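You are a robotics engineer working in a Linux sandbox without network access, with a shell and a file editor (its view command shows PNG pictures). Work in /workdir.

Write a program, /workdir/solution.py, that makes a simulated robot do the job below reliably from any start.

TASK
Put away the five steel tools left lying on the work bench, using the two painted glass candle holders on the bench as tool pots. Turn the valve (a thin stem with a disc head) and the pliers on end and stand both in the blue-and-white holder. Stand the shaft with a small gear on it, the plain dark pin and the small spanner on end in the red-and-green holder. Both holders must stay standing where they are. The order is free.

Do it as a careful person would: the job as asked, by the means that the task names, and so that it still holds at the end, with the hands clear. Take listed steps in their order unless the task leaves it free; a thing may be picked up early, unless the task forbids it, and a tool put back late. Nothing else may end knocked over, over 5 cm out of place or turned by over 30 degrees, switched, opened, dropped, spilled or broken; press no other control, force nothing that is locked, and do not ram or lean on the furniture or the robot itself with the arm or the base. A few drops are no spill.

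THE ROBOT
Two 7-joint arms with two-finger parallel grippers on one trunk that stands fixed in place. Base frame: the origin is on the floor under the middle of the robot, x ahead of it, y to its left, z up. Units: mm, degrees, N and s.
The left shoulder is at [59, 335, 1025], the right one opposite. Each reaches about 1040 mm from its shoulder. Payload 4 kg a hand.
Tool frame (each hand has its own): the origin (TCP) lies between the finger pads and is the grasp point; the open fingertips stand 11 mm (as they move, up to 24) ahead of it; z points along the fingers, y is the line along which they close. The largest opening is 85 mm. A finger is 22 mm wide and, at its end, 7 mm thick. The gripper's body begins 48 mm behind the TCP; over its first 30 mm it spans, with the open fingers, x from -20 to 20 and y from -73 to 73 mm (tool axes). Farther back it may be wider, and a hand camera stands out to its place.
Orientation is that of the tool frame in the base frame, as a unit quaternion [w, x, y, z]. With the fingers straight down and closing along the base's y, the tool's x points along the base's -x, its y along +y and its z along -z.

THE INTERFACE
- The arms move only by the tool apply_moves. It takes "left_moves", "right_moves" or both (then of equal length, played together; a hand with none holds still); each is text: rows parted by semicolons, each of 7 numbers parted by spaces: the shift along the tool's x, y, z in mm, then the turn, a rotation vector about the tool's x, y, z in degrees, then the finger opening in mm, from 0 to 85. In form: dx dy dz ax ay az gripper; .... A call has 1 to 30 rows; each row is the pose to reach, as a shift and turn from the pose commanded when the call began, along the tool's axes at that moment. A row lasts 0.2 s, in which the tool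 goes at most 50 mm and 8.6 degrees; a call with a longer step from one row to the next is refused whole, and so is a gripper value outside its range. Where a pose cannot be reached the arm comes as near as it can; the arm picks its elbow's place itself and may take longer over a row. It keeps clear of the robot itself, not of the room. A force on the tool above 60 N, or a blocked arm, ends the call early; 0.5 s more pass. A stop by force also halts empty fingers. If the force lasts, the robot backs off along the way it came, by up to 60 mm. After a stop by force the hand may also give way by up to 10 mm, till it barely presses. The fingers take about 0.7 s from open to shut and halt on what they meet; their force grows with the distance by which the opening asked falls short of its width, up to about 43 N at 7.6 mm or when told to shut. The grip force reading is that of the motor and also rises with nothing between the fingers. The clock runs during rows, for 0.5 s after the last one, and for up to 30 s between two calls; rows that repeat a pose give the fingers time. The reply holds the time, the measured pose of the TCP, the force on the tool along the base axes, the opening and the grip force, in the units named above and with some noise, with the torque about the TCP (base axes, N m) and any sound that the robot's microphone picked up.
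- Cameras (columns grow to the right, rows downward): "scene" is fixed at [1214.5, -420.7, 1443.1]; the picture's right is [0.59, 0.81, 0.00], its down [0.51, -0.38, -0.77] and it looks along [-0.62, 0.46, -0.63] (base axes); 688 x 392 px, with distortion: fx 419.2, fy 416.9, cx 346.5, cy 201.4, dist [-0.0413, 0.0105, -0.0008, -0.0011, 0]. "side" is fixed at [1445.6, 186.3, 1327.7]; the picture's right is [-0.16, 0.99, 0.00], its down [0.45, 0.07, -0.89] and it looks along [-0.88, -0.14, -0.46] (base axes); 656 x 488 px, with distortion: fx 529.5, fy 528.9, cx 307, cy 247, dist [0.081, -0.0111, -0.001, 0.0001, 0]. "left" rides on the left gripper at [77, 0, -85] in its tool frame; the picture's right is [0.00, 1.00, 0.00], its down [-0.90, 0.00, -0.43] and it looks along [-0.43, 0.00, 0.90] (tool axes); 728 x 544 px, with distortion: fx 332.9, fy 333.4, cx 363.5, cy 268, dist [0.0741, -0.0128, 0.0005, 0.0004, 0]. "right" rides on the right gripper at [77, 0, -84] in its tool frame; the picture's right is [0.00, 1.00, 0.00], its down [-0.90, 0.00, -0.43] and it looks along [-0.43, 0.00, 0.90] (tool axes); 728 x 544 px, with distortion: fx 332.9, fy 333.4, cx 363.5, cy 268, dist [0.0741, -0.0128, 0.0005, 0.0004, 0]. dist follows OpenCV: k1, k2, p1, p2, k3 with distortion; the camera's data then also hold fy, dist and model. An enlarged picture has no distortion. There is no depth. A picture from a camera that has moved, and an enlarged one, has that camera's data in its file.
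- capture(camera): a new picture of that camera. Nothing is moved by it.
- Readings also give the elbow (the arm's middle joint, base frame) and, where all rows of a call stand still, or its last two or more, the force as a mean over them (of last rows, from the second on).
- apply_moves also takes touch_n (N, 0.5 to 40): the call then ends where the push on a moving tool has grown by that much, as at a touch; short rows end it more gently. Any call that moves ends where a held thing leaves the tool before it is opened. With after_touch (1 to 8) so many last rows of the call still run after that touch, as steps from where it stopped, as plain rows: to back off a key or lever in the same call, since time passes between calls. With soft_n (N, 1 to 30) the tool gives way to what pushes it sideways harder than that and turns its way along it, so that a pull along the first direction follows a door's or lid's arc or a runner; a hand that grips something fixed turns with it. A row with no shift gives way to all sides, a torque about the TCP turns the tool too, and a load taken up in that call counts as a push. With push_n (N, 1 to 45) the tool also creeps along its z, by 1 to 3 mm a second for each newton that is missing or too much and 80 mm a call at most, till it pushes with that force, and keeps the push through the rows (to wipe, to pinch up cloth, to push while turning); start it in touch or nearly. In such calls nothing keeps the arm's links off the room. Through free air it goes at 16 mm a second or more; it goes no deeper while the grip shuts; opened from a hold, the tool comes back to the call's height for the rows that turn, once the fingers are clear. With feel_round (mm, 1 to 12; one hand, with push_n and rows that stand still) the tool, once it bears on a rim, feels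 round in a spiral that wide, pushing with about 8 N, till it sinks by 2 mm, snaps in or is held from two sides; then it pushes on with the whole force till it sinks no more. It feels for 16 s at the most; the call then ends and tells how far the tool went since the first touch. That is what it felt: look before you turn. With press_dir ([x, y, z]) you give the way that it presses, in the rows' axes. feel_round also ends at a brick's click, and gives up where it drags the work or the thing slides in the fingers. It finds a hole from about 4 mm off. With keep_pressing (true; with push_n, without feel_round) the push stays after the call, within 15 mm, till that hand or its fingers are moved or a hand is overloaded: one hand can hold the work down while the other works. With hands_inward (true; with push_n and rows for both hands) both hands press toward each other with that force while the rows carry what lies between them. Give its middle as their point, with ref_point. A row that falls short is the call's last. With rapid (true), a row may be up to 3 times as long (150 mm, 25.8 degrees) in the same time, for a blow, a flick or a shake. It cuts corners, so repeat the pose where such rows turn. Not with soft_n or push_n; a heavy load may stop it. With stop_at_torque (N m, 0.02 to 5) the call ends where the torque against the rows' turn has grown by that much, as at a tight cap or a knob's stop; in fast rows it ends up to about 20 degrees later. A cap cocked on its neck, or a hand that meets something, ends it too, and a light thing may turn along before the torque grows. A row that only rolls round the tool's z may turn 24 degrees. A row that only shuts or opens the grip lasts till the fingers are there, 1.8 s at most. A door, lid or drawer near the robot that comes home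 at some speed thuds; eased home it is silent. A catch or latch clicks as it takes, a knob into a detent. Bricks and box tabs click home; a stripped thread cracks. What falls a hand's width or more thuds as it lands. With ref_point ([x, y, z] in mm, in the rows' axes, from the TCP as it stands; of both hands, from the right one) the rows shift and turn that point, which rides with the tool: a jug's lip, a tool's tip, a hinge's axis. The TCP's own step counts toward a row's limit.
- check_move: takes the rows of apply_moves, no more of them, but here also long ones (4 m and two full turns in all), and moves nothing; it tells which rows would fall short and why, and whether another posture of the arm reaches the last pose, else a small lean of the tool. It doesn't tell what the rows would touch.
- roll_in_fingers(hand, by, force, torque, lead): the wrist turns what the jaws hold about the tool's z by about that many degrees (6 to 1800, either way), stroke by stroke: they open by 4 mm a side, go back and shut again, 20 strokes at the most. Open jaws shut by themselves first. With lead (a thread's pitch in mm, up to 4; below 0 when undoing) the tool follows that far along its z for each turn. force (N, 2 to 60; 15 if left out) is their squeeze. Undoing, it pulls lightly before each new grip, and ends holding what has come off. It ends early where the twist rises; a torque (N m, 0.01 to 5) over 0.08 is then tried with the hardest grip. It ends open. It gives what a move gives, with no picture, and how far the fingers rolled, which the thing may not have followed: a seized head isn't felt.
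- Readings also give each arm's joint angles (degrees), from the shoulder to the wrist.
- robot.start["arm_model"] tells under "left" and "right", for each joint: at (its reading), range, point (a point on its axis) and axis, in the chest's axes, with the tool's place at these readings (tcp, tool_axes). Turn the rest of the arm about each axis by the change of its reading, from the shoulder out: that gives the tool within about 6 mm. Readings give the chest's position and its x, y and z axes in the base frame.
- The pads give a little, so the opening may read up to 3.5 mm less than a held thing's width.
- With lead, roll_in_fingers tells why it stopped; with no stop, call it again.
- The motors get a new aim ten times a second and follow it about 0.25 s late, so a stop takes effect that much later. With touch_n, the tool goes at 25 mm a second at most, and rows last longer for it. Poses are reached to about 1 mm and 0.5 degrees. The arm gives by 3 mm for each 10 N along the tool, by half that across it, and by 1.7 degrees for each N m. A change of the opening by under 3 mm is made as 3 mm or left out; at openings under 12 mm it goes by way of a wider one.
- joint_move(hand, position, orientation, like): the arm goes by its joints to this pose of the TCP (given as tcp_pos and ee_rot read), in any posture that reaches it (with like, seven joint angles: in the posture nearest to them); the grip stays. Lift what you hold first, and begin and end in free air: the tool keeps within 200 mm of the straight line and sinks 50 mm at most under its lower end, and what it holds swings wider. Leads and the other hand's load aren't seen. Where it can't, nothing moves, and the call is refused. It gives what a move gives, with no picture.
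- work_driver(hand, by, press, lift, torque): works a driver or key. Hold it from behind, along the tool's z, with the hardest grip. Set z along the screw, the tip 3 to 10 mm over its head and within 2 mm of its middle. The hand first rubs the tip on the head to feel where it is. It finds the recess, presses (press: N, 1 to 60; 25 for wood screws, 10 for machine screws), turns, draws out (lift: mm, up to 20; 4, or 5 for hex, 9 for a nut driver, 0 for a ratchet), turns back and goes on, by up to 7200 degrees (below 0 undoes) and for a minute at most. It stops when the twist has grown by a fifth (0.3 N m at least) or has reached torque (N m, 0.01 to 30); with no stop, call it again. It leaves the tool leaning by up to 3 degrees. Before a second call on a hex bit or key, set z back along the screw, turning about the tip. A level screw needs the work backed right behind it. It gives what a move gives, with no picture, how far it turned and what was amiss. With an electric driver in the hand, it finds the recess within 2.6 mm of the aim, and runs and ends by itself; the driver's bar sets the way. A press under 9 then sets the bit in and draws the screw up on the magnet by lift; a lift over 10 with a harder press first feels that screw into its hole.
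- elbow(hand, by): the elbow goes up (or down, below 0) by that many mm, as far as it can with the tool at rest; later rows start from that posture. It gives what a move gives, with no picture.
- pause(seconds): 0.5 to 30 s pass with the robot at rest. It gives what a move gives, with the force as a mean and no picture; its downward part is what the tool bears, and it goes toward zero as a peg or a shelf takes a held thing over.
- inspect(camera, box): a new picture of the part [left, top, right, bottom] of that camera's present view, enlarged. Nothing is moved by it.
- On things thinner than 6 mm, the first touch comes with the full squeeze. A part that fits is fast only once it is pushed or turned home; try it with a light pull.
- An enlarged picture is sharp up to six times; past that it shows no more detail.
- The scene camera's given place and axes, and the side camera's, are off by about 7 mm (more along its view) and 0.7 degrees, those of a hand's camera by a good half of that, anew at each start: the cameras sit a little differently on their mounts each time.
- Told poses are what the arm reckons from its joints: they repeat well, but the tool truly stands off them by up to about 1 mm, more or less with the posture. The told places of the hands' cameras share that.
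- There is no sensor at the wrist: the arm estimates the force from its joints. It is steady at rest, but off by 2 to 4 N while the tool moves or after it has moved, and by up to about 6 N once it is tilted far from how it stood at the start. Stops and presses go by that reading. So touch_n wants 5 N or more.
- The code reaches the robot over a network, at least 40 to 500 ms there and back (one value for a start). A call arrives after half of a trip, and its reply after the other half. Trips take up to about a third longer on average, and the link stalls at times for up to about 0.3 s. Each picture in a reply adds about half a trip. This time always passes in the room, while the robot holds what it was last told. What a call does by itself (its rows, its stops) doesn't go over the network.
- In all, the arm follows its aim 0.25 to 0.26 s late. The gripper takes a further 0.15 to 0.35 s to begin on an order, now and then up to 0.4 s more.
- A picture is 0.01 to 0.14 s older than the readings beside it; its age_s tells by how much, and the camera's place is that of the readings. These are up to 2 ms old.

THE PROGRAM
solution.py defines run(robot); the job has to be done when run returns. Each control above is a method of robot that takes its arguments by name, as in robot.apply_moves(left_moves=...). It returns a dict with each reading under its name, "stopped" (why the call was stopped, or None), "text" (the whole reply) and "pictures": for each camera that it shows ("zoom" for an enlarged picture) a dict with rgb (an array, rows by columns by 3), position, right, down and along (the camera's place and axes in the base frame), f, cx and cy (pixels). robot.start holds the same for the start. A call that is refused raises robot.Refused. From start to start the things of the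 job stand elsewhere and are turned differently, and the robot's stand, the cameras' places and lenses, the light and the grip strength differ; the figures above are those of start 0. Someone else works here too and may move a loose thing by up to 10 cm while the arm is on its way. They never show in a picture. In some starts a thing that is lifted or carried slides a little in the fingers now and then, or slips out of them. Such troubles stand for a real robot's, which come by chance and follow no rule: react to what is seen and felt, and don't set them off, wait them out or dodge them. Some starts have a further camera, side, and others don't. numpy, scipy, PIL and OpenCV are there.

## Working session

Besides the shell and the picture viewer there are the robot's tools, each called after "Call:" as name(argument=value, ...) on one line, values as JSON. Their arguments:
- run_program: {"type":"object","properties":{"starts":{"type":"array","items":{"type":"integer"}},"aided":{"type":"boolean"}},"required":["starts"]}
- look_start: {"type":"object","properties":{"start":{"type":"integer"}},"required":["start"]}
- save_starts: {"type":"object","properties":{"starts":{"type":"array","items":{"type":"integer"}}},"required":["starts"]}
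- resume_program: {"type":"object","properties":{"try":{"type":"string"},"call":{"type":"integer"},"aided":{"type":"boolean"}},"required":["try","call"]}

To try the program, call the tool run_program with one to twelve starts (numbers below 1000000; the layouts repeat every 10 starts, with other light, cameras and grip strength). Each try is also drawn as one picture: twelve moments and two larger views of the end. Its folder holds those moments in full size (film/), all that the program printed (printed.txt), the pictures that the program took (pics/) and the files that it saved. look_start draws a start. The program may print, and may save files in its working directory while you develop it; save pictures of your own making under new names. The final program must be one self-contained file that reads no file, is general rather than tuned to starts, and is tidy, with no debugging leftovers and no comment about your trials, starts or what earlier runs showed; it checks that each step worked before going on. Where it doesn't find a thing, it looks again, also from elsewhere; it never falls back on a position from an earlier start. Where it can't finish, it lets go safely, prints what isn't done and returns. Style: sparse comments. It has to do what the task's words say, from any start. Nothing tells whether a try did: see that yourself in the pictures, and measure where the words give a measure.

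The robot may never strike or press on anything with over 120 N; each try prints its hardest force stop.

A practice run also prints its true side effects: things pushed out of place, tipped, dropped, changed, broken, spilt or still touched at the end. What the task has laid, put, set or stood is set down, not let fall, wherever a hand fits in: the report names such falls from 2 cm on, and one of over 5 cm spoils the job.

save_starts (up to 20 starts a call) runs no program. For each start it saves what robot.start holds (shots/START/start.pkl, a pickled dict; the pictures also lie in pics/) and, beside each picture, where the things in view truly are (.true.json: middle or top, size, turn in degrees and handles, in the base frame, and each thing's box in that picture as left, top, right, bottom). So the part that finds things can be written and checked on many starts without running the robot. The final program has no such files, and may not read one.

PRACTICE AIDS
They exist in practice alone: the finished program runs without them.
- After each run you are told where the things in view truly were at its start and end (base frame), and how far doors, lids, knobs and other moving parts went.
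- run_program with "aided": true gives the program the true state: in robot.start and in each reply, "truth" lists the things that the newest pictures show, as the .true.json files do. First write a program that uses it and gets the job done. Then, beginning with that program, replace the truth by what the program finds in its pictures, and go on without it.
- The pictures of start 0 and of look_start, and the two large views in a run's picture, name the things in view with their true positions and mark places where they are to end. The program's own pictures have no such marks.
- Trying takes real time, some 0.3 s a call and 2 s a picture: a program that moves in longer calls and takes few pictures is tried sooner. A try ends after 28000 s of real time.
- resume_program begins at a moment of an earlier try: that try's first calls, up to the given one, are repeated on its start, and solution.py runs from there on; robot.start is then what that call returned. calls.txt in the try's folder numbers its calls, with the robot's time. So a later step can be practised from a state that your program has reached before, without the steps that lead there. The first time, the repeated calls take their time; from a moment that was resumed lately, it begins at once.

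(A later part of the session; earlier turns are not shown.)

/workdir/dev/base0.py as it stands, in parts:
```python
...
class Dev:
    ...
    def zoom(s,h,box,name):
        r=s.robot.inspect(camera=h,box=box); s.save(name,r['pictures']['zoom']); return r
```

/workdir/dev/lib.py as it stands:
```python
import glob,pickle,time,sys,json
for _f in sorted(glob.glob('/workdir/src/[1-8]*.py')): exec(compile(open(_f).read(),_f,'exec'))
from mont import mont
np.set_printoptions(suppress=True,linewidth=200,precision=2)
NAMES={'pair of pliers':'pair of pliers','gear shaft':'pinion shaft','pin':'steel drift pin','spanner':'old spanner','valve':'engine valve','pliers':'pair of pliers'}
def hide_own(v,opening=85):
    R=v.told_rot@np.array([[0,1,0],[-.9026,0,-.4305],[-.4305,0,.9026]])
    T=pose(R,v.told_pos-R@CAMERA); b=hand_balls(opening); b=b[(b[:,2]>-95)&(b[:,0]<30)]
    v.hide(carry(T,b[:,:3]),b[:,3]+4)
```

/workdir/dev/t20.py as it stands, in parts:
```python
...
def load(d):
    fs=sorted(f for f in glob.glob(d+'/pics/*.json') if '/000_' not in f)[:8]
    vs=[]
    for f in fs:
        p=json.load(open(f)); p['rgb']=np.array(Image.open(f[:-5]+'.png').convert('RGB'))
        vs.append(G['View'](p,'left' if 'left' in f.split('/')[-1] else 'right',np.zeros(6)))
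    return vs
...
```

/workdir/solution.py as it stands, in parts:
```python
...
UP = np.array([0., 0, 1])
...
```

View /workdir/runs/046_start335/film.png

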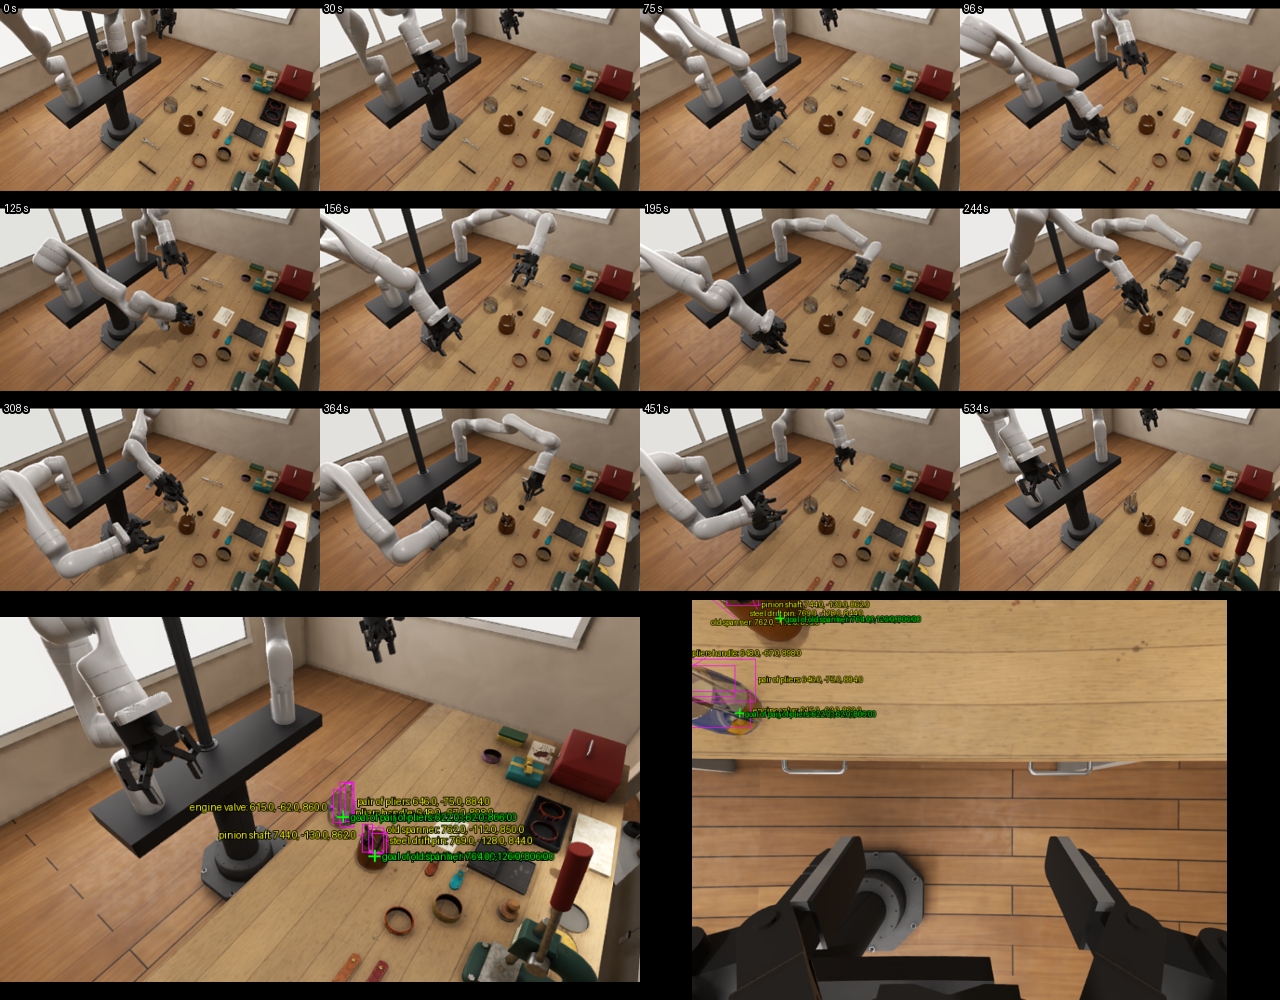

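```bash
cd /workdir; ls runs/046_start335 runs/046_start335/film; ls runs/046_start335/pics | head -80 | tr '\n' ' '; cat runs/046_start335/printed.txt; sed -n 55,150p runs/046_start335/calls.txt | cut -c1-150
```

```text
runs/046_start335:
calls.txt
film
film.png
pics
printed.txt
solution.py

runs/046_start335/film:
00_0s.png
01_30s.png
02_75s.png
03_96s.png
04_125s.png
05_156s.png
06_195s.png
07_244s.png
08_308s.png
09_364s.png
10_451s.png
11_534s.png
000_left.json 000_left.png 000_right.json 000_right.png 000_scene.json 000_scene.png 000_side.json 000_side.png 002_left.json 002_left.png 005_left.json 005_left.png 008_left.json 008_left.png 010_right.json 010_right.png 013_right.json 013_right.png 016_right.json 016_right.png 018_left.json 018_left.png 022_right.json 022_right.png 034_right.json 034_right.png 041_right.json 041_right.png 046_zoom.json 046_zoom.png 051_right.json 051_right.png 052_zoom.json 052_zoom.png 055_right.json 055_right.png 056_zoom.json 056_zoom.png 062_right.json 062_right.png 063_zoom.json 063_zoom.png 073_right.json 073_right.png 074_zoom.json 074_zoom.png 083_right.json 083_right.png 089_right.json 089_right.png 094_zoom.json 094_zoom.png 099_left.json 099_left.png 100_right.json 100_right.png 103_right.json 103_right.png 109_right.json 109_right.png 114_zoom.json 114_zoom.png 119_right.json 119_right.png 120_zoom.json 120_zoom.png 122_right.json 122_right.png 123_zoom.json 123_zoom.png 129_right.json 129_right.png 130_zoom.json 130_zoom.png 139_right.json 139_right.png 140_zoom.json 140_zoom.png 148_left.json 148_left.png Setback: the pin slipped.
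Setback: the pair of pliers slipped.
55 140.1 s apply_moves
56 140.5 s capture
57 141.0 s inspect
58 145.0 s joint_move
59 147.7 s joint_move
60 150.6 s joint_move
61 153.6 s joint_move
62 156.0 s joint_move
63 158.5 s joint_move
64 158.8 s capture
65 161.4 s apply_moves
66 165.4 s apply_moves
67 169.9 s apply_moves
68 170.9 s apply_moves
69 171.2 s capture
70 172.7 s apply_moves
71 174.6 s apply_moves
72 176.4 s apply_moves
73 176.7 s inspect
74 180.2 s joint_move
75 181.8 s apply_moves
76 184.0 s apply_moves
77 184.3 s capture
78 184.9 s capture
79 190.4 s joint_move
80 191.7 s joint_move
81 191.9 s capture
82 194.7 s apply_moves
83 198.7 s apply_moves
84 203.3 s apply_moves
85 204.3 s apply_moves
86 204.5 s capture
87 206.1 s apply_moves
88 208.0 s apply_moves
89 209.8 s apply_moves
90 210.0 s inspect
91 213.3 s joint_move
92 215.8 s joint_move
93 218.2 s joint_move
94 218.5 s capture
95 219.2 s inspect
96 222.2 s apply_moves
97 222.5 s capture
98 223.1 s inspect
99 224.7 s apply_moves
100 228.2 s apply_moves
101 230.2 s apply_moves
102 233.5 s apply_moves
103 233.8 s capture
104 234.4 s inspect
105 236.5 s apply_moves
106 238.1 s apply_moves
107 239.8 s apply_moves
108 241.5 s apply_moves
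109 243.7 s apply_moves
110 245.1 s apply_moves
111 247.5 s apply_moves
112 247.8 s capture
113 248.4 s inspect
114 252.6 s joint_move
115 256.3 s joint_move
116 260.1 s joint_move
117 263.8 s joint_move
118 266.8 s joint_move
119 269.9 s joint_move
120 270.2 s capture
121 273.1 s apply_moves
122 277.1 s apply_moves
123 281.6 s apply_moves
124 282.5 s apply_moves
125 282.8 s capture
126 284.6 s apply_moves
127 286.6 s apply_moves
128 288.4 s apply_moves
129 288.8 s inspect
130 292.4 s joint_move
131 295.7 s joint_move
132 298.9 s joint_move
133 302.1 s joint_move
134 302.3 s capture
135 303.0 s inspect
136 305.8 s apply_moves
137 306.1 s capture
138 306.6 s inspect
139 308.1 s apply_moves
140 311.7 s apply_moves
141 313.6 s apply_moves
142 317.1 s apply_moves
143 317.4 s capture
144 318.0 s inspect
145 319.6 s apply_moves
146 321.2 s apply_moves
147 323.0 s apply_moves
148 324.2 s apply_moves
149 325.9 s apply_moves
150 327.1 s apply_moves
```

```bash
cd /workdir; ls runs/046_start335/pics | grep zoom.png | tr '\n' ' '; cat dev/pm.py
```

```text
046_zoom.png 052_zoom.png 056_zoom.png 063_zoom.png 074_zoom.png 094_zoom.png 114_zoom.png 120_zoom.png 123_zoom.png 130_zoom.png 140_zoom.png 158_zoom.png 165_zoom.png 168_zoom.png 175_zoom.png 190_zoom.png 205_zoom.png 210_zoom.png 213_zoom.png 220_zoom.png 235_zoom.png 250_zoom.png 270_zoom.png 275_zoom.png 278_zoom.png 285_zoom.png 294_zoom.png """pm.py run n,n,n cols width: montage of a try's saved pictures"""
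import sys,glob,cv2,numpy as np
d=sys.argv[1]; cols=int(sys.argv[3]); w=int(sys.argv[4]); ims=[]
for n in sys.argv[2].split(','):
    for f in glob.glob('%s/pics/%03d_*.png'%(d,int(n))):
        im=cv2.resize(cv2.imread(f),(w,w*3//4),interpolation=cv2.INTER_AREA); cv2.putText(im,f.split('/')[-1],(5,18),0,0.6,(0,255,255),2); ims.append(im)
while len(ims)%cols: ims.append(ims[0]*0)
cv2.imwrite(sys.argv[5] if len(sys.argv)>5 else '/tmp/m.png',np.vstack([np.hstack(ims[i:i+cols]) for i in range(0,len(ims),cols)]))
```

```bash
cd /workdir; python3 dev/pm.py runs/046_start335 63,74,123,130,140,168,175,190 4 400
```

```text
(no output)
```

View /tmp/m.png

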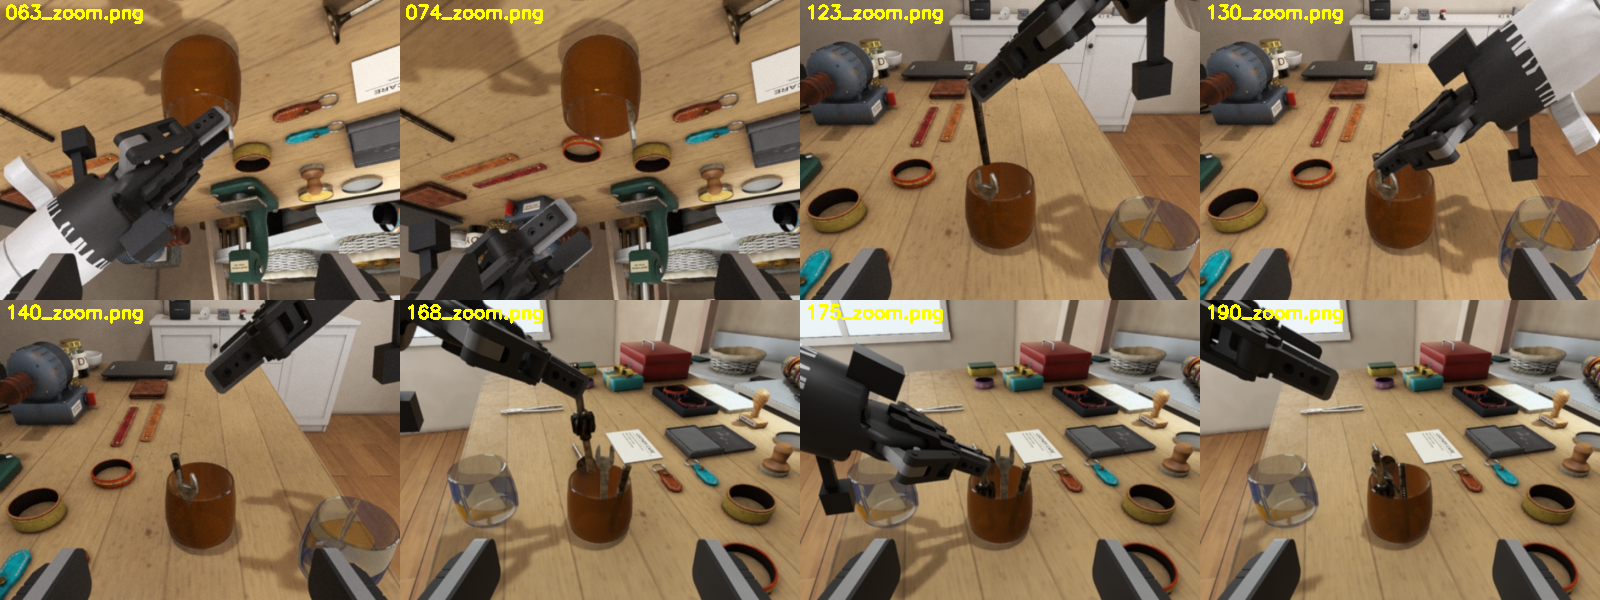

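```bash
cd /workdir; cat dev/replay.py dev/x1.py dev/hyb.py; ls runs/04[0-3]*; cat runs/043*/solution.py | tail -40; sed -n 143,156p runs/046_start335/calls.txt; cat dev/rec.py
```

```text
"""replay(run_dir, upto): runs that try's own solution.py on its recorded replies; gives its globals and the Job."""
import pickle,sys,os,gc
class Stop(BaseException): pass
class Fake:
    class Refused(Exception): pass
    def __init__(s,d,upto):
        s.start,s.calls=pickle.load(open(d+'/calls.pkl','rb')); s.i=0; s.upto=upto
    def __getattr__(s,name):
        def call(**k):
            if s.i>=min(s.upto,len(s.calls)): raise Stop
            n,kk,r=s.calls[s.i]; s.i+=1
            if n!=name: print('DIVERGED at',s.i,n,name); raise Stop
            if isinstance(r,str): raise s.Refused(r)
            return r
        return call
def replay(d,upto,src=None):
    G={}; exec(compile(open(src or d+'/solution.py').read(),'solution.py','exec'),G)
    os.makedirs('/tmp/rp',exist_ok=True); G['_S'].out='/tmp/rp'
    frames={}
    try: G['_run'](G['_Rec'](Fake(d,upto)))
    except Stop:
        tb=sys.exc_info()[2]
        while tb: frames[tb.tb_frame.f_code.co_name]=dict(tb.tb_frame.f_locals); tb=tb.tb_next
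    return G,frames
import numpy as np,glob
from scipy.spatial.transform import Rotation as Rot
CASES={40:('right','left',9,0),41:('right','left',9,1),42:('right','left',19,0),43:('right','left',19,1)}
def run(robot):
    n=max(int(d.split('/')[-1][:3]) for d in glob.glob('/workdir/runs/*_start*'))
    HAND,OBS,MORE,staged=CASES[n]
    def show(tag,r=None):
        p=robot.inspect(camera=OBS,box=[200,100,530,346])
        print(tag,r and (r[HAND+'_tcp_pos'],r[HAND+'_width'],r['stopped']),[(t['name'][:7],t['centre'],t.get('tilt'),t.get('yaw')) for t in p['truth'] if t['name'] in('old spanner','steel drift pin','pinion shaft') and t['centre'][2]>830])
    r=robot.pause(seconds=0.5); show('staged %d'%staged,r); W=r[HAND+'_width']
    R=Rot.from_quat(np.roll(r[HAND+'_ee_rot'],-1)).as_matrix(); UP=np.array([0,0,1.])
    def mv(d,w,k=2,**o):
        d=np.zeros(3)+d
        r=robot.apply_moves(**{HAND+'_moves':';'.join(['%.2f %.2f %.2f 0 0 0 %.1f'%(*(d@R),w)]*k)},**o); show('mv %.0f %.1f'%(np.linalg.norm(d),w),r)
    away=np.array(-R[:,2]+0.5*UP); away/=np.linalg.norm(away)
    if staged:
        for w in np.arange(W-3.1,W+MORE-3,3.1): mv(0,w)
    mv(0,W+MORE); mv(8*away,W+MORE,1); mv(16*away,W+MORE,1)
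# practice only: the first N replies come from a recorded try, then the live robot takes over
class _Hybrid:
    def __init__(s,r,d,n):
        s._r=r; s.Refused=r.Refused; s.start,s.calls=_pk.load(open('/workdir/runs/%s/calls.pkl'%d,'rb')); s.n=n; s.i=0
    def __getattr__(s,name):
        def call(**k):
            if s.i>=s.n: return getattr(s._r,name)(**k)
            n,_,r=s.calls[s.i]; s.i+=1
            assert n==name,('diverged',s.i,n,name)
            if isinstance(r,str): raise s.Refused(r)
            return r
        return call
_run2=run
def run(robot): _run2(_Hybrid(robot,TRY,CALL))
runs/040_start306:
calls.txt
film
film.png
pics
printed.txt
solution.py

runs/041_start306:
calls.txt
film
film.png
pics
printed.txt
solution.py

runs/042_start319:
calls.txt
film
film.png
pics
printed.txt
solution.py

runs/043_start319:
calls.txt
film
film.png
pics
printed.txt
solution.py
import numpy as np,glob
from scipy.spatial.transform import Rotation as Rot
CASES={40:('right','left',9,0),41:('right','left',9,1),42:('right','left',19,0),43:('right','left',19,1)}
def run(robot):
    n=max(int(d.split('/')[-1][:3]) for d in glob.glob('/workdir/runs/*_start*'))
    HAND,OBS,MORE,staged=CASES[n]
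    def show(tag,r=None):
        p=robot.inspect(camera=OBS,box=[200,100,530,346])
        print(tag,r and (r[HAND+'_tcp_pos'],r[HAND+'_width'],r['stopped']),[(t['name'][:7],t['centre'],t.get('tilt'),t.get('yaw')) for t in p['truth'] if t['name'] in('old spanner','steel drift pin','pinion shaft') and t['centre'][2]>830])
    r=robot.pause(seconds=0.5); show('staged %d'%staged,r); W=r[HAND+'_width']
    R=Rot.from_quat(np.roll(r[HAND+'_ee_rot'],-1)).as_matrix(); UP=np.array([0,0,1.])
    def mv(d,w,k=2,**o):
        d=np.zeros(3)+d
        r=robot.apply_moves(**{HAND+'_moves':';'.join(['%.2f %.2f %.2f 0 0 0 %.1f'%(*(d@R),w)]*k)},**o); show('mv %.0f %.1f'%(np.linalg.norm(d),w),r)
    away=np.array(-R[:,2]+0.5*UP); away/=np.linalg.norm(away)
    if staged:
        for w in np.arange(W-3.1,W+MORE-3,3.1): mv(0,w)
    mv(0,W+MORE); mv(8*away,W+MORE,1); mv(16*away,W+MORE,1)
143 317.4 s capture
144 318.0 s inspect
145 319.6 s apply_moves
146 321.2 s apply_moves
147 323.0 s apply_moves
148 324.2 s apply_moves
149 325.9 s apply_moves
150 327.1 s apply_moves
151 328.8 s apply_moves
152 330.5 s apply_moves
153 332.3 s apply_moves
154 334.7 s apply_moves
155 336.0 s apply_moves
156 337.8 s apply_moves
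# dev only: logging and recording
import pickle as _pk, time as _tm, traceback as _tb, os as _os
np.set_printoptions(suppress=True, precision=1, linewidth=220)
_NAMES={'gear shaft':'pinion shaft','pin':'steel drift pin','spanner':'old spanner','valve':'engine valve','pair of pliers':'pair of pliers'}
class _S: calls=[]; truth=None; t=0; f=None; n=0; out='.'; t0=_tm.time()
def log(*a):
    if _S.f is None: _S.f=open(_S.out+'/log.txt','w')
    a=[round(float(x),2) if isinstance(x,(float,np.floating)) else x for x in a]
    print('%d %.0f|'%(len(_S.calls),_S.t),*a,file=_S.f,flush=True)
def keep(view): view.call=len(_S.calls)
def off(thing,T):
    if not _S.truth or T is None: return ''
    if isinstance(thing,Holder):
        c=[t for t in _S.truth if t['name']=='candle holder' and (t['size'][0]==48)==(thing.name=='blue')]
        return 'err%s'%(T[:2]-c[0]['top'][:2]) if c else 'unseen'
    c=[t for t in _S.truth if t['name']==_NAMES[thing.name]]
    if not c: return 'unseen'
    return 'err%s tilt %s/%.0f'%(T[:3,3]-c[0]['centre'],c[0].get('tilt'),np.degrees(np.arcsin(min(1,abs(T[2,0])))))
def draw(views,things):
    ims=[]
    for v in views:
        im=np.where(v.free[...,None]>0,v.rgb[...,::-1],v.rgb[...,::-1]//4*3+np.uint8([0,0,50])).astype(np.uint8).copy()
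        for pieces,T in things:
            o=Outline(v,pieces,T)
            for p in v.project(carry(T,o.points)): cv2.circle(im,(int(round(p[0])),int(round(p[1]))),1,(0,255,0),-1)
        ims.append(cv2.resize(im,(728,544)))
        if 'change' in v.maps: ims.append(cv2.resize(np.clip(128+v.maps['change'][...,::-1]*200,0,255).astype(np.uint8),(728,544)))
    cv2.imwrite(_S.out+'/d%03d.jpg'%len(_S.calls),np.hstack(ims))
class _Rec:
    def __init__(s,r): s._r=r; s.start=r.start; s.Refused=r.Refused; _S.truth=r.start.get('truth')
    def __getattr__(s,name):
        f=getattr(s._r,name)
        def call(**k):
            try: r=f(**k)
            except s.Refused as e:
                _S.calls.append((name,k,str(e))); log('REFUSED',name,str(e)[:200]); raise
            _S.calls.append((name,k,dict(r)))
            _S.t=r.get('time_s',_S.t)
            if r.get('pictures') and 'truth' in r: _S.truth=r['truth']
            if r.get('stopped') and not k.get('touch_n'): log('STOP',name,r['stopped'])
            for l in r.get('text','').split('\n'):
                if 'sound' in l.lower() or 'heard' in l.lower(): log('SOUND',l)
            return r
        return call
_run=run
def run(robot):
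    try: _run(_Rec(robot))
    except Exception:
        log(_tb.format_exc()); print(_tb.format_exc()[-400:])
    finally:
        log('END real %.0f cpu %.0f'%(_tm.time()-_S.t0,_tm.process_time()))
        if _S.out=='.': _pk.dump((dict(robot.start),_S.calls),open('calls.pkl','wb'))
def stash(tag,**k):
    if _S.out!='.': return
    d={}
    for n,v in k.items():
        if n=='views': v=[{a:b for a,b in x.__dict__.items() if a!='maps'}|{'change':x.maps['change'].astype(np.float16)} for x in v]
        elif n=='holder': v=(v.name,v.centre.copy())
        elif n=='tools': v=[(t.name,t.pose.copy()) for t in v]
        d[n]=v
    d['truth']=_S.truth
    _pk.dump(d,open('%s%03d.pkl'%(tag,len(_S.calls)),'wb'))
```

```bash
cd /workdir; cat > dev/x2.py <<'E'
import numpy as np
from scipy.spatial.transform import Rotation as Rot
def run(robot):
    HAND,OBS,MORE='left','right',24
    def show(tag,r=None):
        p=robot.inspect(camera=OBS,box=[250,130,500,317])
        print(tag,r and (r[HAND+'_tcp_pos'],r[HAND+'_width'],r[HAND+'_contact_force']),[(t['name'][:7],t.get('centre',t.get('top')),t.get('tilt')) for t in p['truth'] if t['name'] in('old spanner','steel drift pin','pinion shaft','painted candle holder') and t['centre'][2]>830 and t['centre'][0]>700])
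    r=robot.pause(seconds=0.5); show('start',r); W=r[HAND+'_width']
    R=Rot.from_quat(np.roll(r[HAND+'_ee_rot'],-1)).as_matrix(); UP=np.array([0,0,1.]); print(R.round(2).tolist())
    def mv(d,w,k=2,**o):
        d=np.zeros(3)+d
        r=robot.apply_moves(**{HAND+'_moves':';'.join(['%.2f %.2f %.2f 0 0 0 %.1f'%(*(d@R),w)]*k)},**o); show('mv %.0f %.1f'%(np.linalg.norm(d),w),r)
    away=np.array(-R[:,2]+0.5*UP); away/=np.linalg.norm(away)
    for w in np.arange(max(W-3.1,3.1),33-3.1,3.1): mv(0,w)
    mv(0,33); mv(8*away,33,1); mv(16*away,33,1)
E
cp dev/x2.py solution.py
```

```text
(no output)
```

Call:
resume_program(try="046_start335", call=144, aided=true)

```text
start 335: the program ran to its end; ended at 341 s after 24 calls; force stops 0; side effects: none; picture: runs/047_start335/film.png
truly, at the start (base frame, mm): engine valve middle [772.0, 54.0, 810.0], turned 32.0 degrees; candle holder top [622.0, -62.0, 806.0], turned -175.0 degrees; pinion shaft middle [664.0, 200.0, 812.0], turned -90.0 degrees; candle holder top [764.0, -126.0, 806.0], turned 98.0 degrees; steel drift pin middle [733.0, -400.0, 805.0], turned -90.0 degrees; old spanner middle [671.0, -300.0, 802.0], turned -90.0 degrees; pair of pliers middle [702.0, 323.0, 804.0], turned -90.0 degrees; painted candle holder middle [622.0, -62.0, 837.0], turned -113.0 degrees; painted candle holder middle [764.0, -126.0, 837.0], turned 167.0 degrees; pliers handle middle [688.0, 315.0, 805.0], turned to -0.0 degrees (shut 0.0, open 28.0)
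truly, at the end (base frame, mm): engine valve middle [772.0, 54.0, 810.0], turned 32.0 degrees; candle holder top [622.0, -62.0, 806.0], turned -175.0 degrees; pinion shaft middle [744.0, -129.0, 862.0], turned 77.0 degrees; candle holder top [764.0, -126.0, 806.0], turned 98.0 degrees; steel drift pin middle [771.0, -128.0, 844.0], turned 108.0 degrees; old spanner middle [764.0, -110.0, 847.0], turned -124.0 degrees; pair of pliers middle [702.0, 323.0, 804.0], turned -90.0 degrees; painted candle holder middle [764.0, -126.0, 837.0], turned 167.0 degrees; painted candle holder middle [622.0, -62.0, 837.0], turned -113.0 degrees; leather key fob middle [900.0, -60.0, 803.0], turned -90.0 degrees; brown fob rivet middle [900.0, -45.0, 810.0], slid to 0.0 (shut 0.0, open 3.0); corded bracelet middle [900.0, -240.0, 808.0], turned -90.0 degrees; brown fob key ring middle [900.0, -18.0, 803.0], turned to -0.1 degrees (shut -120.0, open 120.0); leather strap middle [865.0, -450.0, 802.0], turned -92.0 degrees; strap drawer middle [757.0, -100.0, 669.0], slid to 0.0 (shut 0.0, open 320.0); leather strap middle [920.0, -430.0, 802.0], turned -90.0 degrees
truly, parts that move: pliers handle turns from 0 (shut) to 28 (open) degrees: -0 at the start, -0 to -0 on the way, -0 at the end; tag drawer slides from 0 (shut) to 320 (open) mm: 0 at the start, 0 to 0 on the way, 0 at the end; press lever turns from 0 (shut) to 63 (open) degrees: -0 at the start, -0 to -0 on the way, -0 at the end; press ram slides from 0 (shut) to 30 (open) mm: 0 at the start, 0 to 0 on the way, 0 at the end; brown fob key ring turns from -120 (shut) to 120 (open) degrees: -0.1 at the start, -0.1 to -0.1 on the way, -0.1 at the end; brown fob rivet slides from 0 (shut) to 3 (open) mm: 0 at the start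, 0 to 0 on the way, 0 at the end; teal fob key ring turns from -120 (shut) to 120 (open) degrees: -0.1 at the start, -0.1 to -0.1 on the way, -0.1 at the end; teal fob rivet slides from 0 (shut) to 3 (open) mm: 0 at the start, 0 to 0 on the way, 0 at the end
.05, 1.0, 0.07], [-0.85, -0.0, -0.53]]
mv 0 6.1 ([725.4, -130.5, 912.0], 9.2, [-2.2, -1.8, -1.2]) [('pinion ', [746.0, -129.0, 862.0], 6), ('steel d', [771.0, -128.0, 844.0], 41), ('old spa', [759.0, -110.0, 851.0], 30), ('painted', [764.0, -126.0, 837.0], 0)]
mv 0 9.2 ([725.4, -130.5, 912.0], 8.8, [-2.2, -1.8, -1.1]) [('pinion ', [744.0, -129.0, 862.0], 8), ('steel d', [771.0, -128.0, 844.0], 41), ('old spa', [764.0, -110.0, 847.0], 37), ('painted', [764.0, -126.0, 837.0], 0)]
mv 0 12.3 ([725.4, -130.5, 912.0], 12.0, [-2.2, -1.7, -1.2]) [('pinion ', [744.0, -129.0, 862.0], 8), ('steel d', [771.0, -128.0, 844.0], 41), ('old spa', [764.0, -110.0, 847.0], 37), ('painted', [764.0, -126.0, 837.0], 0)]
mv 0 15.4 ([725.4, -130.5, 912.0], 16.1, [-2.2, -1.7, -1.1]) [('pinion ', [744.0, -129.0, 862.0], 8), ('steel d', [771.0, -128.0, 844.0], 41), ('old spa', [764.0, -110.0, 847.0], 37), ('painted', [764.0, -126.0, 837.0], 0)]
mv 0 18.5 ([725.4, -130.5, 912.0], 18.8, [-2.2, -1.7, -1.1]) [('pinion ', [744.0, -129.0, 862.0], 8), ('steel d', [771.0, -128.0, 844.0], 41), ('old spa', [764.0, -110.0, 847.0], 37), ('painted', [764.0, -126.0, 837.0], 0)]
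mv 0 21.6 ([725.4, -130.5, 912.0], 21.6, [-2.2, -1.8, -1.1]) [('pinion ', [744.0, -129.0, 862.0], 8), ('steel d', [771.0, -128.0, 844.0], 41), ('old spa', [764.0, -110.0, 847.0], 37), ('painted', [764.0, -126.0, 837.0], 0)]
mv 0 24.7 ([725.4, -130.5, 912.0], 24.8, [-2.2, -1.8, -1.1]) [('pinion ', [744.0, -129.0, 862.0], 8), ('steel d', [771.0, -128.0, 844.0], 41), ('old spa', [764.0, -110.0, 847.0], 37), ('painted', [764.0, -126.0, 837.0], 0)]
mv 0 27.8 ([725.4, -130.5, 912.0], 27.6, [-2.2, -1.8, -1.1]) [('pinion ', [744.0, -129.0, 862.0], 8), ('steel d', [771.0, -128.0, 844.0], 41), ('old spa', [764.0, -110.0, 847.0], 37), ('painted', [764.0, -126.0, 837.0], 0)]
mv 0 33.0 ([725.4, -130.5, 912.0], 32.9, [-2.2, -1.8, -1.1]) [('pinion ', [744.0, -129.0, 862.0], 8), ('steel d', [771.0, -128.0, 844.0], 41), ('old spa', [764.0, -110.0, 847.0], 37), ('painted', [764.0, -126.0, 837.0], 0)]
mv 8 33.0 ([720.4, -130.8, 917.8], 32.9, [-2.0, -2.0, -2.2]) [('pinion ', [744.0, -129.0, 862.0], 8), ('steel d', [771.0, -128.0, 844.0], 41), ('old spa', [764.0, -110.0, 847.0], 37), ('painted', [764.0, -126.0, 837.0], 0)]
mv 16 33.0 ([710.9, -131.6, 930.3], 32.9, [-1.7, -0.8, -1.9]) [('pinion ', [744.0, -129.0, 862.0], 8), ('steel d', [771.0, -128.0, 844.0], 41), ('old spa', [764.0, -110.0, 847.0], 37), ('painted', [764.0, -126.0, 837.0], 0)]
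```

```bash
cd /workdir; cp dev/final_e.py solution.py; head -3 runs/047_start335/printed.txt; ls runs/047_start335/pics | grep png | tr '\n' ' '; python3 - <<'E'
import cv2,glob,numpy as np
fs=sorted(glob.glob('/workdir/runs/047_start335/pics/*zoom.png'))[-12:][:3]
ims=[cv2.resize(cv2.imread(f),(500,375)) for f in fs]; print(fs)
cv2.imwrite('/tmp/m.png',np.hstack(ims))
E
```

```text
start ([725.4, -130.6, 912.0], 9.2, [-2.2, -1.9, -1.0]) [('pinion ', [746.0, -129.0, 862.0], 6), ('steel d', [785.0, -138.0, 853.0], 10), ('old spa', [777.0, -102.0, 855.0], 5), ('painted', [764.0, -126.0, 837.0], 0)]
[[-0.53, -0.09, 0.84], [-0.05, 1.0, 0.07], [-0.85, -0.0, -0.53]]
mv 0 6.1 ([725.4, -130.5, 912.0], 9.2, [-2.2, -1.8, -1.2]) [('pinion ', [746.0, -129.0, 862.0], 6), ('steel d', [771.0, -128.0, 844.0], 41), ('old spa', [759.0, -110.0, 851.0], 30), ('painted', [764.0, -126.0, 837.0], 0)]
176_zoom.png 178_zoom.png 180_zoom.png 182_zoom.png 185_zoom.png 187_zoom.png 189_zoom.png 191_zoom.png 193_zoom.png 195_zoom.png 197_zoom.png 199_zoom.png 201_zoom.png ['/workdir/runs/047_start335/pics/178_zoom.png', '/workdir/runs/047_start335/pics/180_zoom.png', '/workdir/runs/047_start335/pics/182_zoom.png']
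```

View /tmp/m.png

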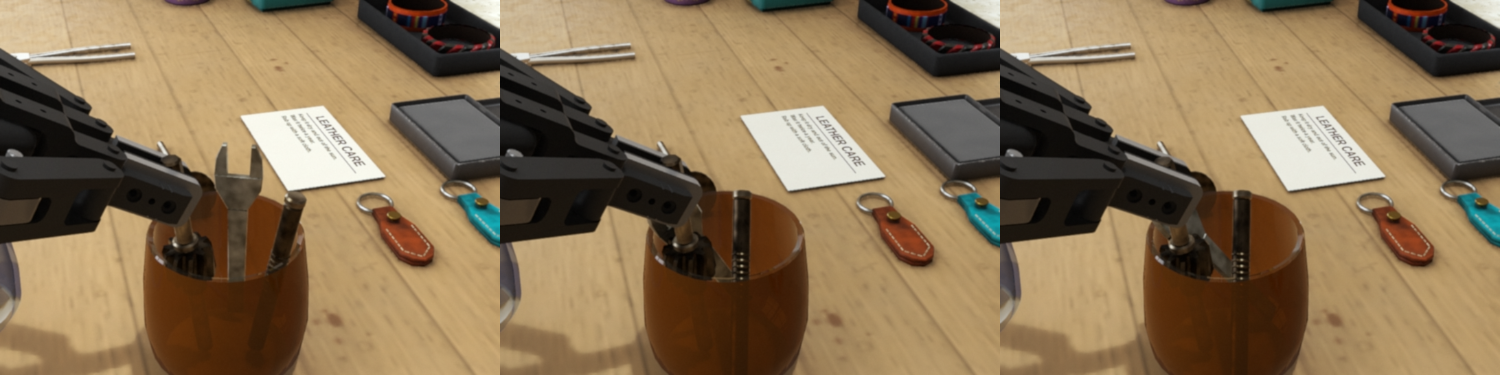

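```bash
cd /workdir; cat > dev/x2.py <<'E'
import numpy as np,glob
from scipy.spatial.transform import Rotation as Rot
def run(robot):
    n=max(int(d.split('/')[-1][:3]) for d in glob.glob('/workdir/runs/*_start*'))
    HAND,OBS='left','right'
    def show(tag,r=None):
        p=robot.inspect(camera=OBS,box=[250,130,500,317])
        print(tag,r and (r[HAND+'_width'],r[HAND+'_finger_force']),[(t['name'][:3],t['centre'],t.get('tilt')) for t in p['truth'] if t['name'] in('old spanner','steel drift pin','pinion shaft') and t['centre'][2]>830 and t['centre'][0]>700])
    r=robot.pause(seconds=0.5); W=r[HAND+'_width']
    R=Rot.from_quat(np.roll(r[HAND+'_ee_rot'],-1)).as_matrix(); UP=np.array([0,0,1.])
    def mv(d,w,k=2,**o):
        d=np.zeros(3)+d
        r=robot.apply_moves(**{HAND+'_moves':';'.join(['%.2f %.2f %.2f 0 0 0 %.1f'%(*(d@R),w)]*k)},**o); show('mv %.0f %.1f'%(np.linalg.norm(d),w),r)
    if n==48:
        for s in (2,10): show('pause',robot.pause(seconds=s))
        for w in (3.1,6.2,9.3,12.4): mv(0,w)
    if n==49:
        for w in (12.4,15.5,18.6): mv(0,w)
    if n==50:
        for w in (9.3,12.4,15.5): mv(0,w)
E
cp dev/x2.py solution.py
```

```text
(no output)
```

Call:
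resume_program(try="046_start335", call=144, aided=true)

```text
start 335: the program ran to its end; ended at 342 s after 13 calls; force stops 0; side effects: none; picture: runs/048_start335/film.png
truly, at the start (base frame, mm): engine valve middle [772.0, 54.0, 810.0], turned 32.0 degrees; candle holder top [622.0, -62.0, 806.0], turned -175.0 degrees; pinion shaft middle [664.0, 200.0, 812.0], turned -90.0 degrees; candle holder top [764.0, -126.0, 806.0], turned 98.0 degrees; steel drift pin middle [733.0, -400.0, 805.0], turned -90.0 degrees; old spanner middle [671.0, -300.0, 802.0], turned -90.0 degrees; pair of pliers middle [702.0, 323.0, 804.0], turned -90.0 degrees; painted candle holder middle [622.0, -62.0, 837.0], turned -113.0 degrees; painted candle holder middle [764.0, -126.0, 837.0], turned 167.0 degrees; pliers handle middle [688.0, 315.0, 805.0], turned to -0.0 degrees (shut 0.0, open 28.0)
truly, at the end (base frame, mm): engine valve middle [772.0, 54.0, 810.0], turned 32.0 degrees; candle holder top [622.0, -62.0, 806.0], turned -175.0 degrees; pinion shaft middle [744.0, -130.0, 862.0], turned 75.0 degrees; candle holder top [764.0, -126.0, 806.0], turned 98.0 degrees; steel drift pin middle [771.0, -128.0, 844.0], turned 108.0 degrees; old spanner middle [764.0, -111.0, 847.0], turned -123.0 degrees; pair of pliers middle [702.0, 323.0, 804.0], turned -90.0 degrees; painted candle holder middle [764.0, -126.0, 837.0], turned 167.0 degrees; painted candle holder middle [622.0, -62.0, 837.0], turned -113.0 degrees; leather key fob middle [900.0, -60.0, 803.0], turned -90.0 degrees; brown fob rivet middle [900.0, -45.0, 810.0], slid to 0.0 (shut 0.0, open 3.0); corded bracelet middle [900.0, -240.0, 808.0], turned -90.0 degrees; brown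 fob key ring middle [900.0, -18.0, 803.0], turned to -0.1 degrees (shut -120.0, open 120.0); leather strap middle [865.0, -450.0, 802.0], turned -92.0 degrees; ribbon bracelet middle [975.0, -150.0, 812.0], turned -90.0 degrees; leather key fob middle [965.0, -60.0, 803.0], turned -90.0 degrees
truly, parts that move: pliers handle turns from 0 (shut) to 28 (open) degrees: -0 at the start, -0 to -0 on the way, -0 at the end; brown fob rivet slides from 0 (shut) to 3 (open) mm: 0 at the start, 0 to 0 on the way, 0 at the end; brown fob key ring turns from -120 (shut) to 120 (open) degrees: -0.1 at the start, -0.1 to -0.1 on the way, -0.1 at the end
pause (9.2, 36.8) [('pin', [746.0, -129.0, 862.0], 6), ('ste', [771.0, -128.0, 844.0], 41), ('old', [761.0, -112.0, 850.0], 31)]
pause (9.2, 37.0) [('pin', [746.0, -129.0, 862.0], 6), ('ste', [771.0, -128.0, 844.0], 41), ('old', [761.0, -112.0, 850.0], 31)]
mv 0 3.1 (9.2, 22.7) [('pin', [746.0, -129.0, 862.0], 6), ('ste', [771.0, -128.0, 844.0], 41), ('old', [761.0, -112.0, 850.0], 31)]
mv 0 6.2 (9.2, 18.8) [('pin', [746.0, -129.0, 862.0], 6), ('ste', [771.0, -128.0, 844.0], 41), ('old', [761.0, -112.0, 850.0], 31)]
mv 0 9.3 (9.6, 0.1) [('pin', [744.0, -130.0, 862.0], 8), ('ste', [771.0, -128.0, 844.0], 41), ('old', [764.0, -111.0, 847.0], 37)]
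mv 0 12.4 (12.8, 0.1) [('pin', [744.0, -130.0, 862.0], 8), ('ste', [771.0, -128.0, 844.0], 41), ('old', [764.0, -111.0, 847.0], 37)]
```

Call:
resume_program(try="046_start335", call=144, aided=true)

```text
start 335: the program ran to its end; ended at 326 s after 7 calls; force stops 0; side effects: pinion shaft is still touched; picture: runs/049_start335/film.png
truly, at the start (base frame, mm): engine valve middle [772.0, 54.0, 810.0], turned 32.0 degrees; candle holder top [622.0, -62.0, 806.0], turned -175.0 degrees; pinion shaft middle [664.0, 200.0, 812.0], turned -90.0 degrees; candle holder top [764.0, -126.0, 806.0], turned 98.0 degrees; steel drift pin middle [733.0, -400.0, 805.0], turned -90.0 degrees; old spanner middle [671.0, -300.0, 802.0], turned -90.0 degrees; pair of pliers middle [702.0, 323.0, 804.0], turned -90.0 degrees; painted candle holder middle [622.0, -62.0, 837.0], turned -113.0 degrees; painted candle holder middle [764.0, -126.0, 837.0], turned 167.0 degrees; pliers handle middle [688.0, 315.0, 805.0], turned to -0.0 degrees (shut 0.0, open 28.0)
truly, at the end (base frame, mm): engine valve middle [772.0, 54.0, 810.0], turned 32.0 degrees; candle holder top [622.0, -62.0, 806.0], turned -175.0 degrees; pinion shaft middle [745.0, -131.0, 862.0], turned 86.0 degrees; candle holder top [764.0, -126.0, 806.0], turned 98.0 degrees; steel drift pin middle [771.0, -128.0, 844.0], turned 109.0 degrees; old spanner middle [762.0, -112.0, 849.0], turned 134.0 degrees; pair of pliers middle [702.0, 323.0, 804.0], turned -90.0 degrees; painted candle holder middle [764.0, -126.0, 837.0], turned 167.0 degrees; painted candle holder middle [622.0, -62.0, 837.0], turned -113.0 degrees; leather key fob middle [900.0, -60.0, 803.0], turned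 -90.0 degrees; brown fob rivet middle [900.0, -45.0, 810.0], slid to 0.0 (shut 0.0, open 3.0); corded bracelet middle [900.0, -240.0, 808.0], turned -90.0 degrees; brown fob key ring middle [900.0, -18.0, 803.0], turned to -0.1 degrees (shut -120.0, open 120.0); leather strap middle [865.0, -450.0, 802.0], turned -92.0 degrees; ribbon bracelet middle [975.0, -150.0, 812.0], turned -90.0 degrees; leather key fob middle [965.0, -60.0, 803.0], turned -90.0 degrees
truly, parts that move: pliers handle turns from 0 (shut) to 28 (open) degrees: -0 at the start, -0 to -0 on the way, -0 at the end; brown fob rivet slides from 0 (shut) to 3 (open) mm: 0 at the start, 0 to 0 on the way, 0 at the end; brown fob key ring turns from -120 (shut) to 120 (open) degrees: -0.1 at the start, -0.1 to -0.1 on the way, -0.1 at the end
mv 0 12.4 (12.8, 0.0) [('pin', [744.0, -130.0, 862.0], 8), ('ste', [771.0, -128.0, 844.0], 41), ('old', [762.0, -112.0, 850.0], 32)]
mv 0 15.5 (16.1, 0.0) [('pin', [744.0, -131.0, 862.0], 8), ('ste', [771.0, -128.0, 844.0], 41), ('old', [762.0, -112.0, 849.0], 32)]
mv 0 18.6 (18.8, 0.0) [('pin', [745.0, -131.0, 862.0], 8), ('ste', [771.0, -128.0, 844.0], 41), ('old', [762.0, -112.0, 849.0], 33)]
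```

Call:
resume_program(try="046_start335", call=144, aided=true)

```text
start 335: the program ran to its end; ended at 326 s after 7 calls; force stops 0; side effects: none; picture: runs/050_start335/film.png
truly, at the start (base frame, mm): engine valve middle [772.0, 54.0, 810.0], turned 32.0 degrees; candle holder top [622.0, -62.0, 806.0], turned -175.0 degrees; pinion shaft middle [664.0, 200.0, 812.0], turned -90.0 degrees; candle holder top [764.0, -126.0, 806.0], turned 98.0 degrees; steel drift pin middle [733.0, -400.0, 805.0], turned -90.0 degrees; old spanner middle [671.0, -300.0, 802.0], turned -90.0 degrees; pair of pliers middle [702.0, 323.0, 804.0], turned -90.0 degrees; painted candle holder middle [622.0, -62.0, 837.0], turned -113.0 degrees; painted candle holder middle [764.0, -126.0, 837.0], turned 167.0 degrees; pliers handle middle [688.0, 315.0, 805.0], turned to -0.0 degrees (shut 0.0, open 28.0)
truly, at the end (base frame, mm): engine valve middle [772.0, 54.0, 810.0], turned 32.0 degrees; candle holder top [622.0, -62.0, 806.0], turned -175.0 degrees; pinion shaft middle [745.0, -129.0, 862.0], turned 82.0 degrees; candle holder top [764.0, -126.0, 806.0], turned 98.0 degrees; steel drift pin middle [771.0, -128.0, 844.0], turned 109.0 degrees; old spanner middle [763.0, -112.0, 850.0], turned 135.0 degrees; pair of pliers middle [702.0, 323.0, 804.0], turned -90.0 degrees; painted candle holder middle [764.0, -126.0, 837.0], turned 167.0 degrees; painted candle holder middle [622.0, -62.0, 837.0], turned -113.0 degrees; leather key fob middle [900.0, -60.0, 803.0], turned -90.0 degrees; brown fob rivet middle [900.0, -45.0, 810.0], slid to 0.0 (shut 0.0, open 3.0); corded bracelet middle [900.0, -240.0, 808.0], turned -90.0 degrees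; brown fob key ring middle [900.0, -18.0, 803.0], turned to -0.1 degrees (shut -120.0, open 120.0); leather strap middle [865.0, -450.0, 802.0], turned -92.0 degrees; ribbon bracelet middle [975.0, -150.0, 812.0], turned -90.0 degrees; leather key fob middle [965.0, -60.0, 803.0], turned -90.0 degrees
truly, parts that move: pliers handle turns from 0 (shut) to 28 (open) degrees: -0 at the start, -0 to -0 on the way, -0 at the end; brown fob rivet slides from 0 (shut) to 3 (open) mm: 0 at the start, 0 to 0 on the way, 0 at the end; brown fob key ring turns from -120 (shut) to 120 (open) degrees: -0.1 at the start, -0.1 to -0.1 on the way, -0.1 at the end
mv 0 9.3 (9.6, 0.0) [('pin', [745.0, -129.0, 862.0], 11), ('ste', [771.0, -128.0, 844.0], 41), ('old', [763.0, -112.0, 850.0], 32)]
mv 0 12.4 (12.4, 0.0) [('pin', [745.0, -129.0, 862.0], 11), ('ste', [771.0, -128.0, 844.0], 41), ('old', [763.0, -112.0, 850.0], 32)]
mv 0 15.5 (15.6, 0.0) [('pin', [745.0, -129.0, 862.0], 11), ('ste', [771.0, -128.0, 844.0], 41), ('old', [763.0, -112.0, 850.0], 32)]
```

```bash
cd /workdir; cat dev/sim.py | head -12; grep -h "Tool('pin'" -A1 dev/sol_0*.py dev/final_*.py | grep -o "slots.*"; python3 - <<'E'
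import json,glob
f=sorted(glob.glob('/workdir/shots/*/pics/*scene*.true.json'))[0]
for t in json.load(open(f)) if isinstance(json.load(open(f)),list) else json.load(open(f)).get('things',[]):
    if any(k in t['name'] for k in('pin','spanner','holder')): print(t)
E
cat > dev/x2.py <<'E'
import numpy as np,glob
from scipy.spatial.transform import Rotation as Rot
def run(robot):
    n=max(int(d.split('/')[-1][:3]) for d in glob.glob('/workdir/runs/*_start*'))
    HAND,OBS='right','left'
    def show(tag,r=None):
        p=robot.inspect(camera=OBS,box=[200,100,530,346])
        print(tag,r and (r[HAND+'_width'],r[HAND+'_contact_force']),[(t['name'][:3],t['centre'],t.get('tilt')) for t in p['truth'] if t['name'] in('old spanner','steel drift pin') and t['centre'][2]>830 and t['centre'][0]>700])
    r=robot.pause(seconds=0.5); W=r[HAND+'_width']; show('start',r)
    UP=np.array([0,0,1.])
    def mv(d,w,k=2,rot=np.zeros(3),n=1,**o):
        nonlocal r
        R=Rot.from_quat(np.roll(r[HAND+'_ee_rot'],-1)).as_matrix()
        d=np.zeros(3)+d
        rows=['%.2f %.2f %.2f %.2f %.2f %.2f %.1f'%(*(d@R*(i+1)/n),*(rot@R*(i+1)/n),w) for i in range(n)]
        r=robot.apply_moves(**{HAND+'_moves':';'.join(rows+rows[-1:]*(k-1))},**o); show('mv %.0f %.1f'%(np.linalg.norm(d),w),r)
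    out=np.array([np.cos(np.radians(-25)),np.sin(np.radians(-25)),0])
    mv(4*UP,0); mv(-7*out,0,rot=-7.5*np.cross(UP,out),n=4); mv(-12*UP,0,k=1,n=12,touch_n=5)
    for w in (6.1,9.2,12.3,15.4,24): mv(0,w)
    R=Rot.from_quat(np.roll(r[HAND+'_ee_rot'],-1)).as_matrix()
    away=np.array(-R[:,2]+0.5*UP); away/=np.linalg.norm(away)
    mv(50*away,24,n=6)
    for s in (10,30): show('pause',robot.pause(seconds=s))
E
cp dev/x2.py solution.py
```

```text
import sys; sys.path.insert(0,'/workdir/dev')
from lib import *
class FakeRobot:
    Refused=Exception
    def __init__(s,n): s.start=pickle.load(open(f'/workdir/shots/{n}/start.pkl','rb'))
class BM:
    bare=top=None
    @staticmethod
    def at(i,p): return np.full(p.shape[:-1],99.)
def world(n):
    rb=FakeRobot(n); rd=dict(rb.start); arms=[Arm(rb,h,rd) for h in('left','right')]
    for a in arms: rd[a.name+'_joint angles']=[-51,-2,-34,106,-10,53,21]
slots=(-35, 45), symmetric=True),
slots=(-35, 45), symmetric=True),
slots=(-35, 45), symmetric=True),
slots=(-35, 45)),
slots=(-35, 65), rest_lean=6.5),
slots=(-35, 65), rest_lean=7),
slots=(-35, 65), rest_lean=7),
slots=(-35, 65), rest_lean=7),
slots=(-35, 65), rest_lean=7),
slots=(-35, 65), rest_lean=7.5, gap=2),
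{'name': 'candle holder', 'top': [706.0, 33.0, 806.0], 'size': [48.0, 48.0], 'yaw': 123.0}
{'name': 'pinion shaft', 'centre': [714.0, 300.0, 812.0], 'size': [23.0, 23.0, 113.0], 'yaw': -90.0, 'tilt': 90, 'foot_top_z': [800.0, 823.0], 'box': [445, 172, 482, 196]}
{'name': 'candle holder', 'top': [834.0, -175.0, 806.0], 'size': [50.0, 50.0], 'yaw': -142.0}
{'name': 'steel drift pin', 'centre': [783.0, -300.0, 805.0], 'size': [10.0, 10.0, 93.0], 'yaw': -90.0, 'tilt': 90, 'foot_top_z': [800.0, 810.0], 'box': [243, 308, 273, 349]}
{'name': 'old spanner', 'centre': [721.0, -200.0, 802.0], 'size': [24.0, 4.0, 98.0], 'yaw': -90.0, 'tilt': 90, 'foot_top_z': [800.0, 804.0], 'box': [274, 262, 305, 298]}
{'name': 'painted candle holder', 'centre': [706.0, 33.0, 837.0], 'size': [80.0, 76.0, 75.0], 'yaw': -175.0, 'tilt': 0, 'foot_top_z': [800.0, 875.0], 'box': [360, 192, 397, 238]}
```

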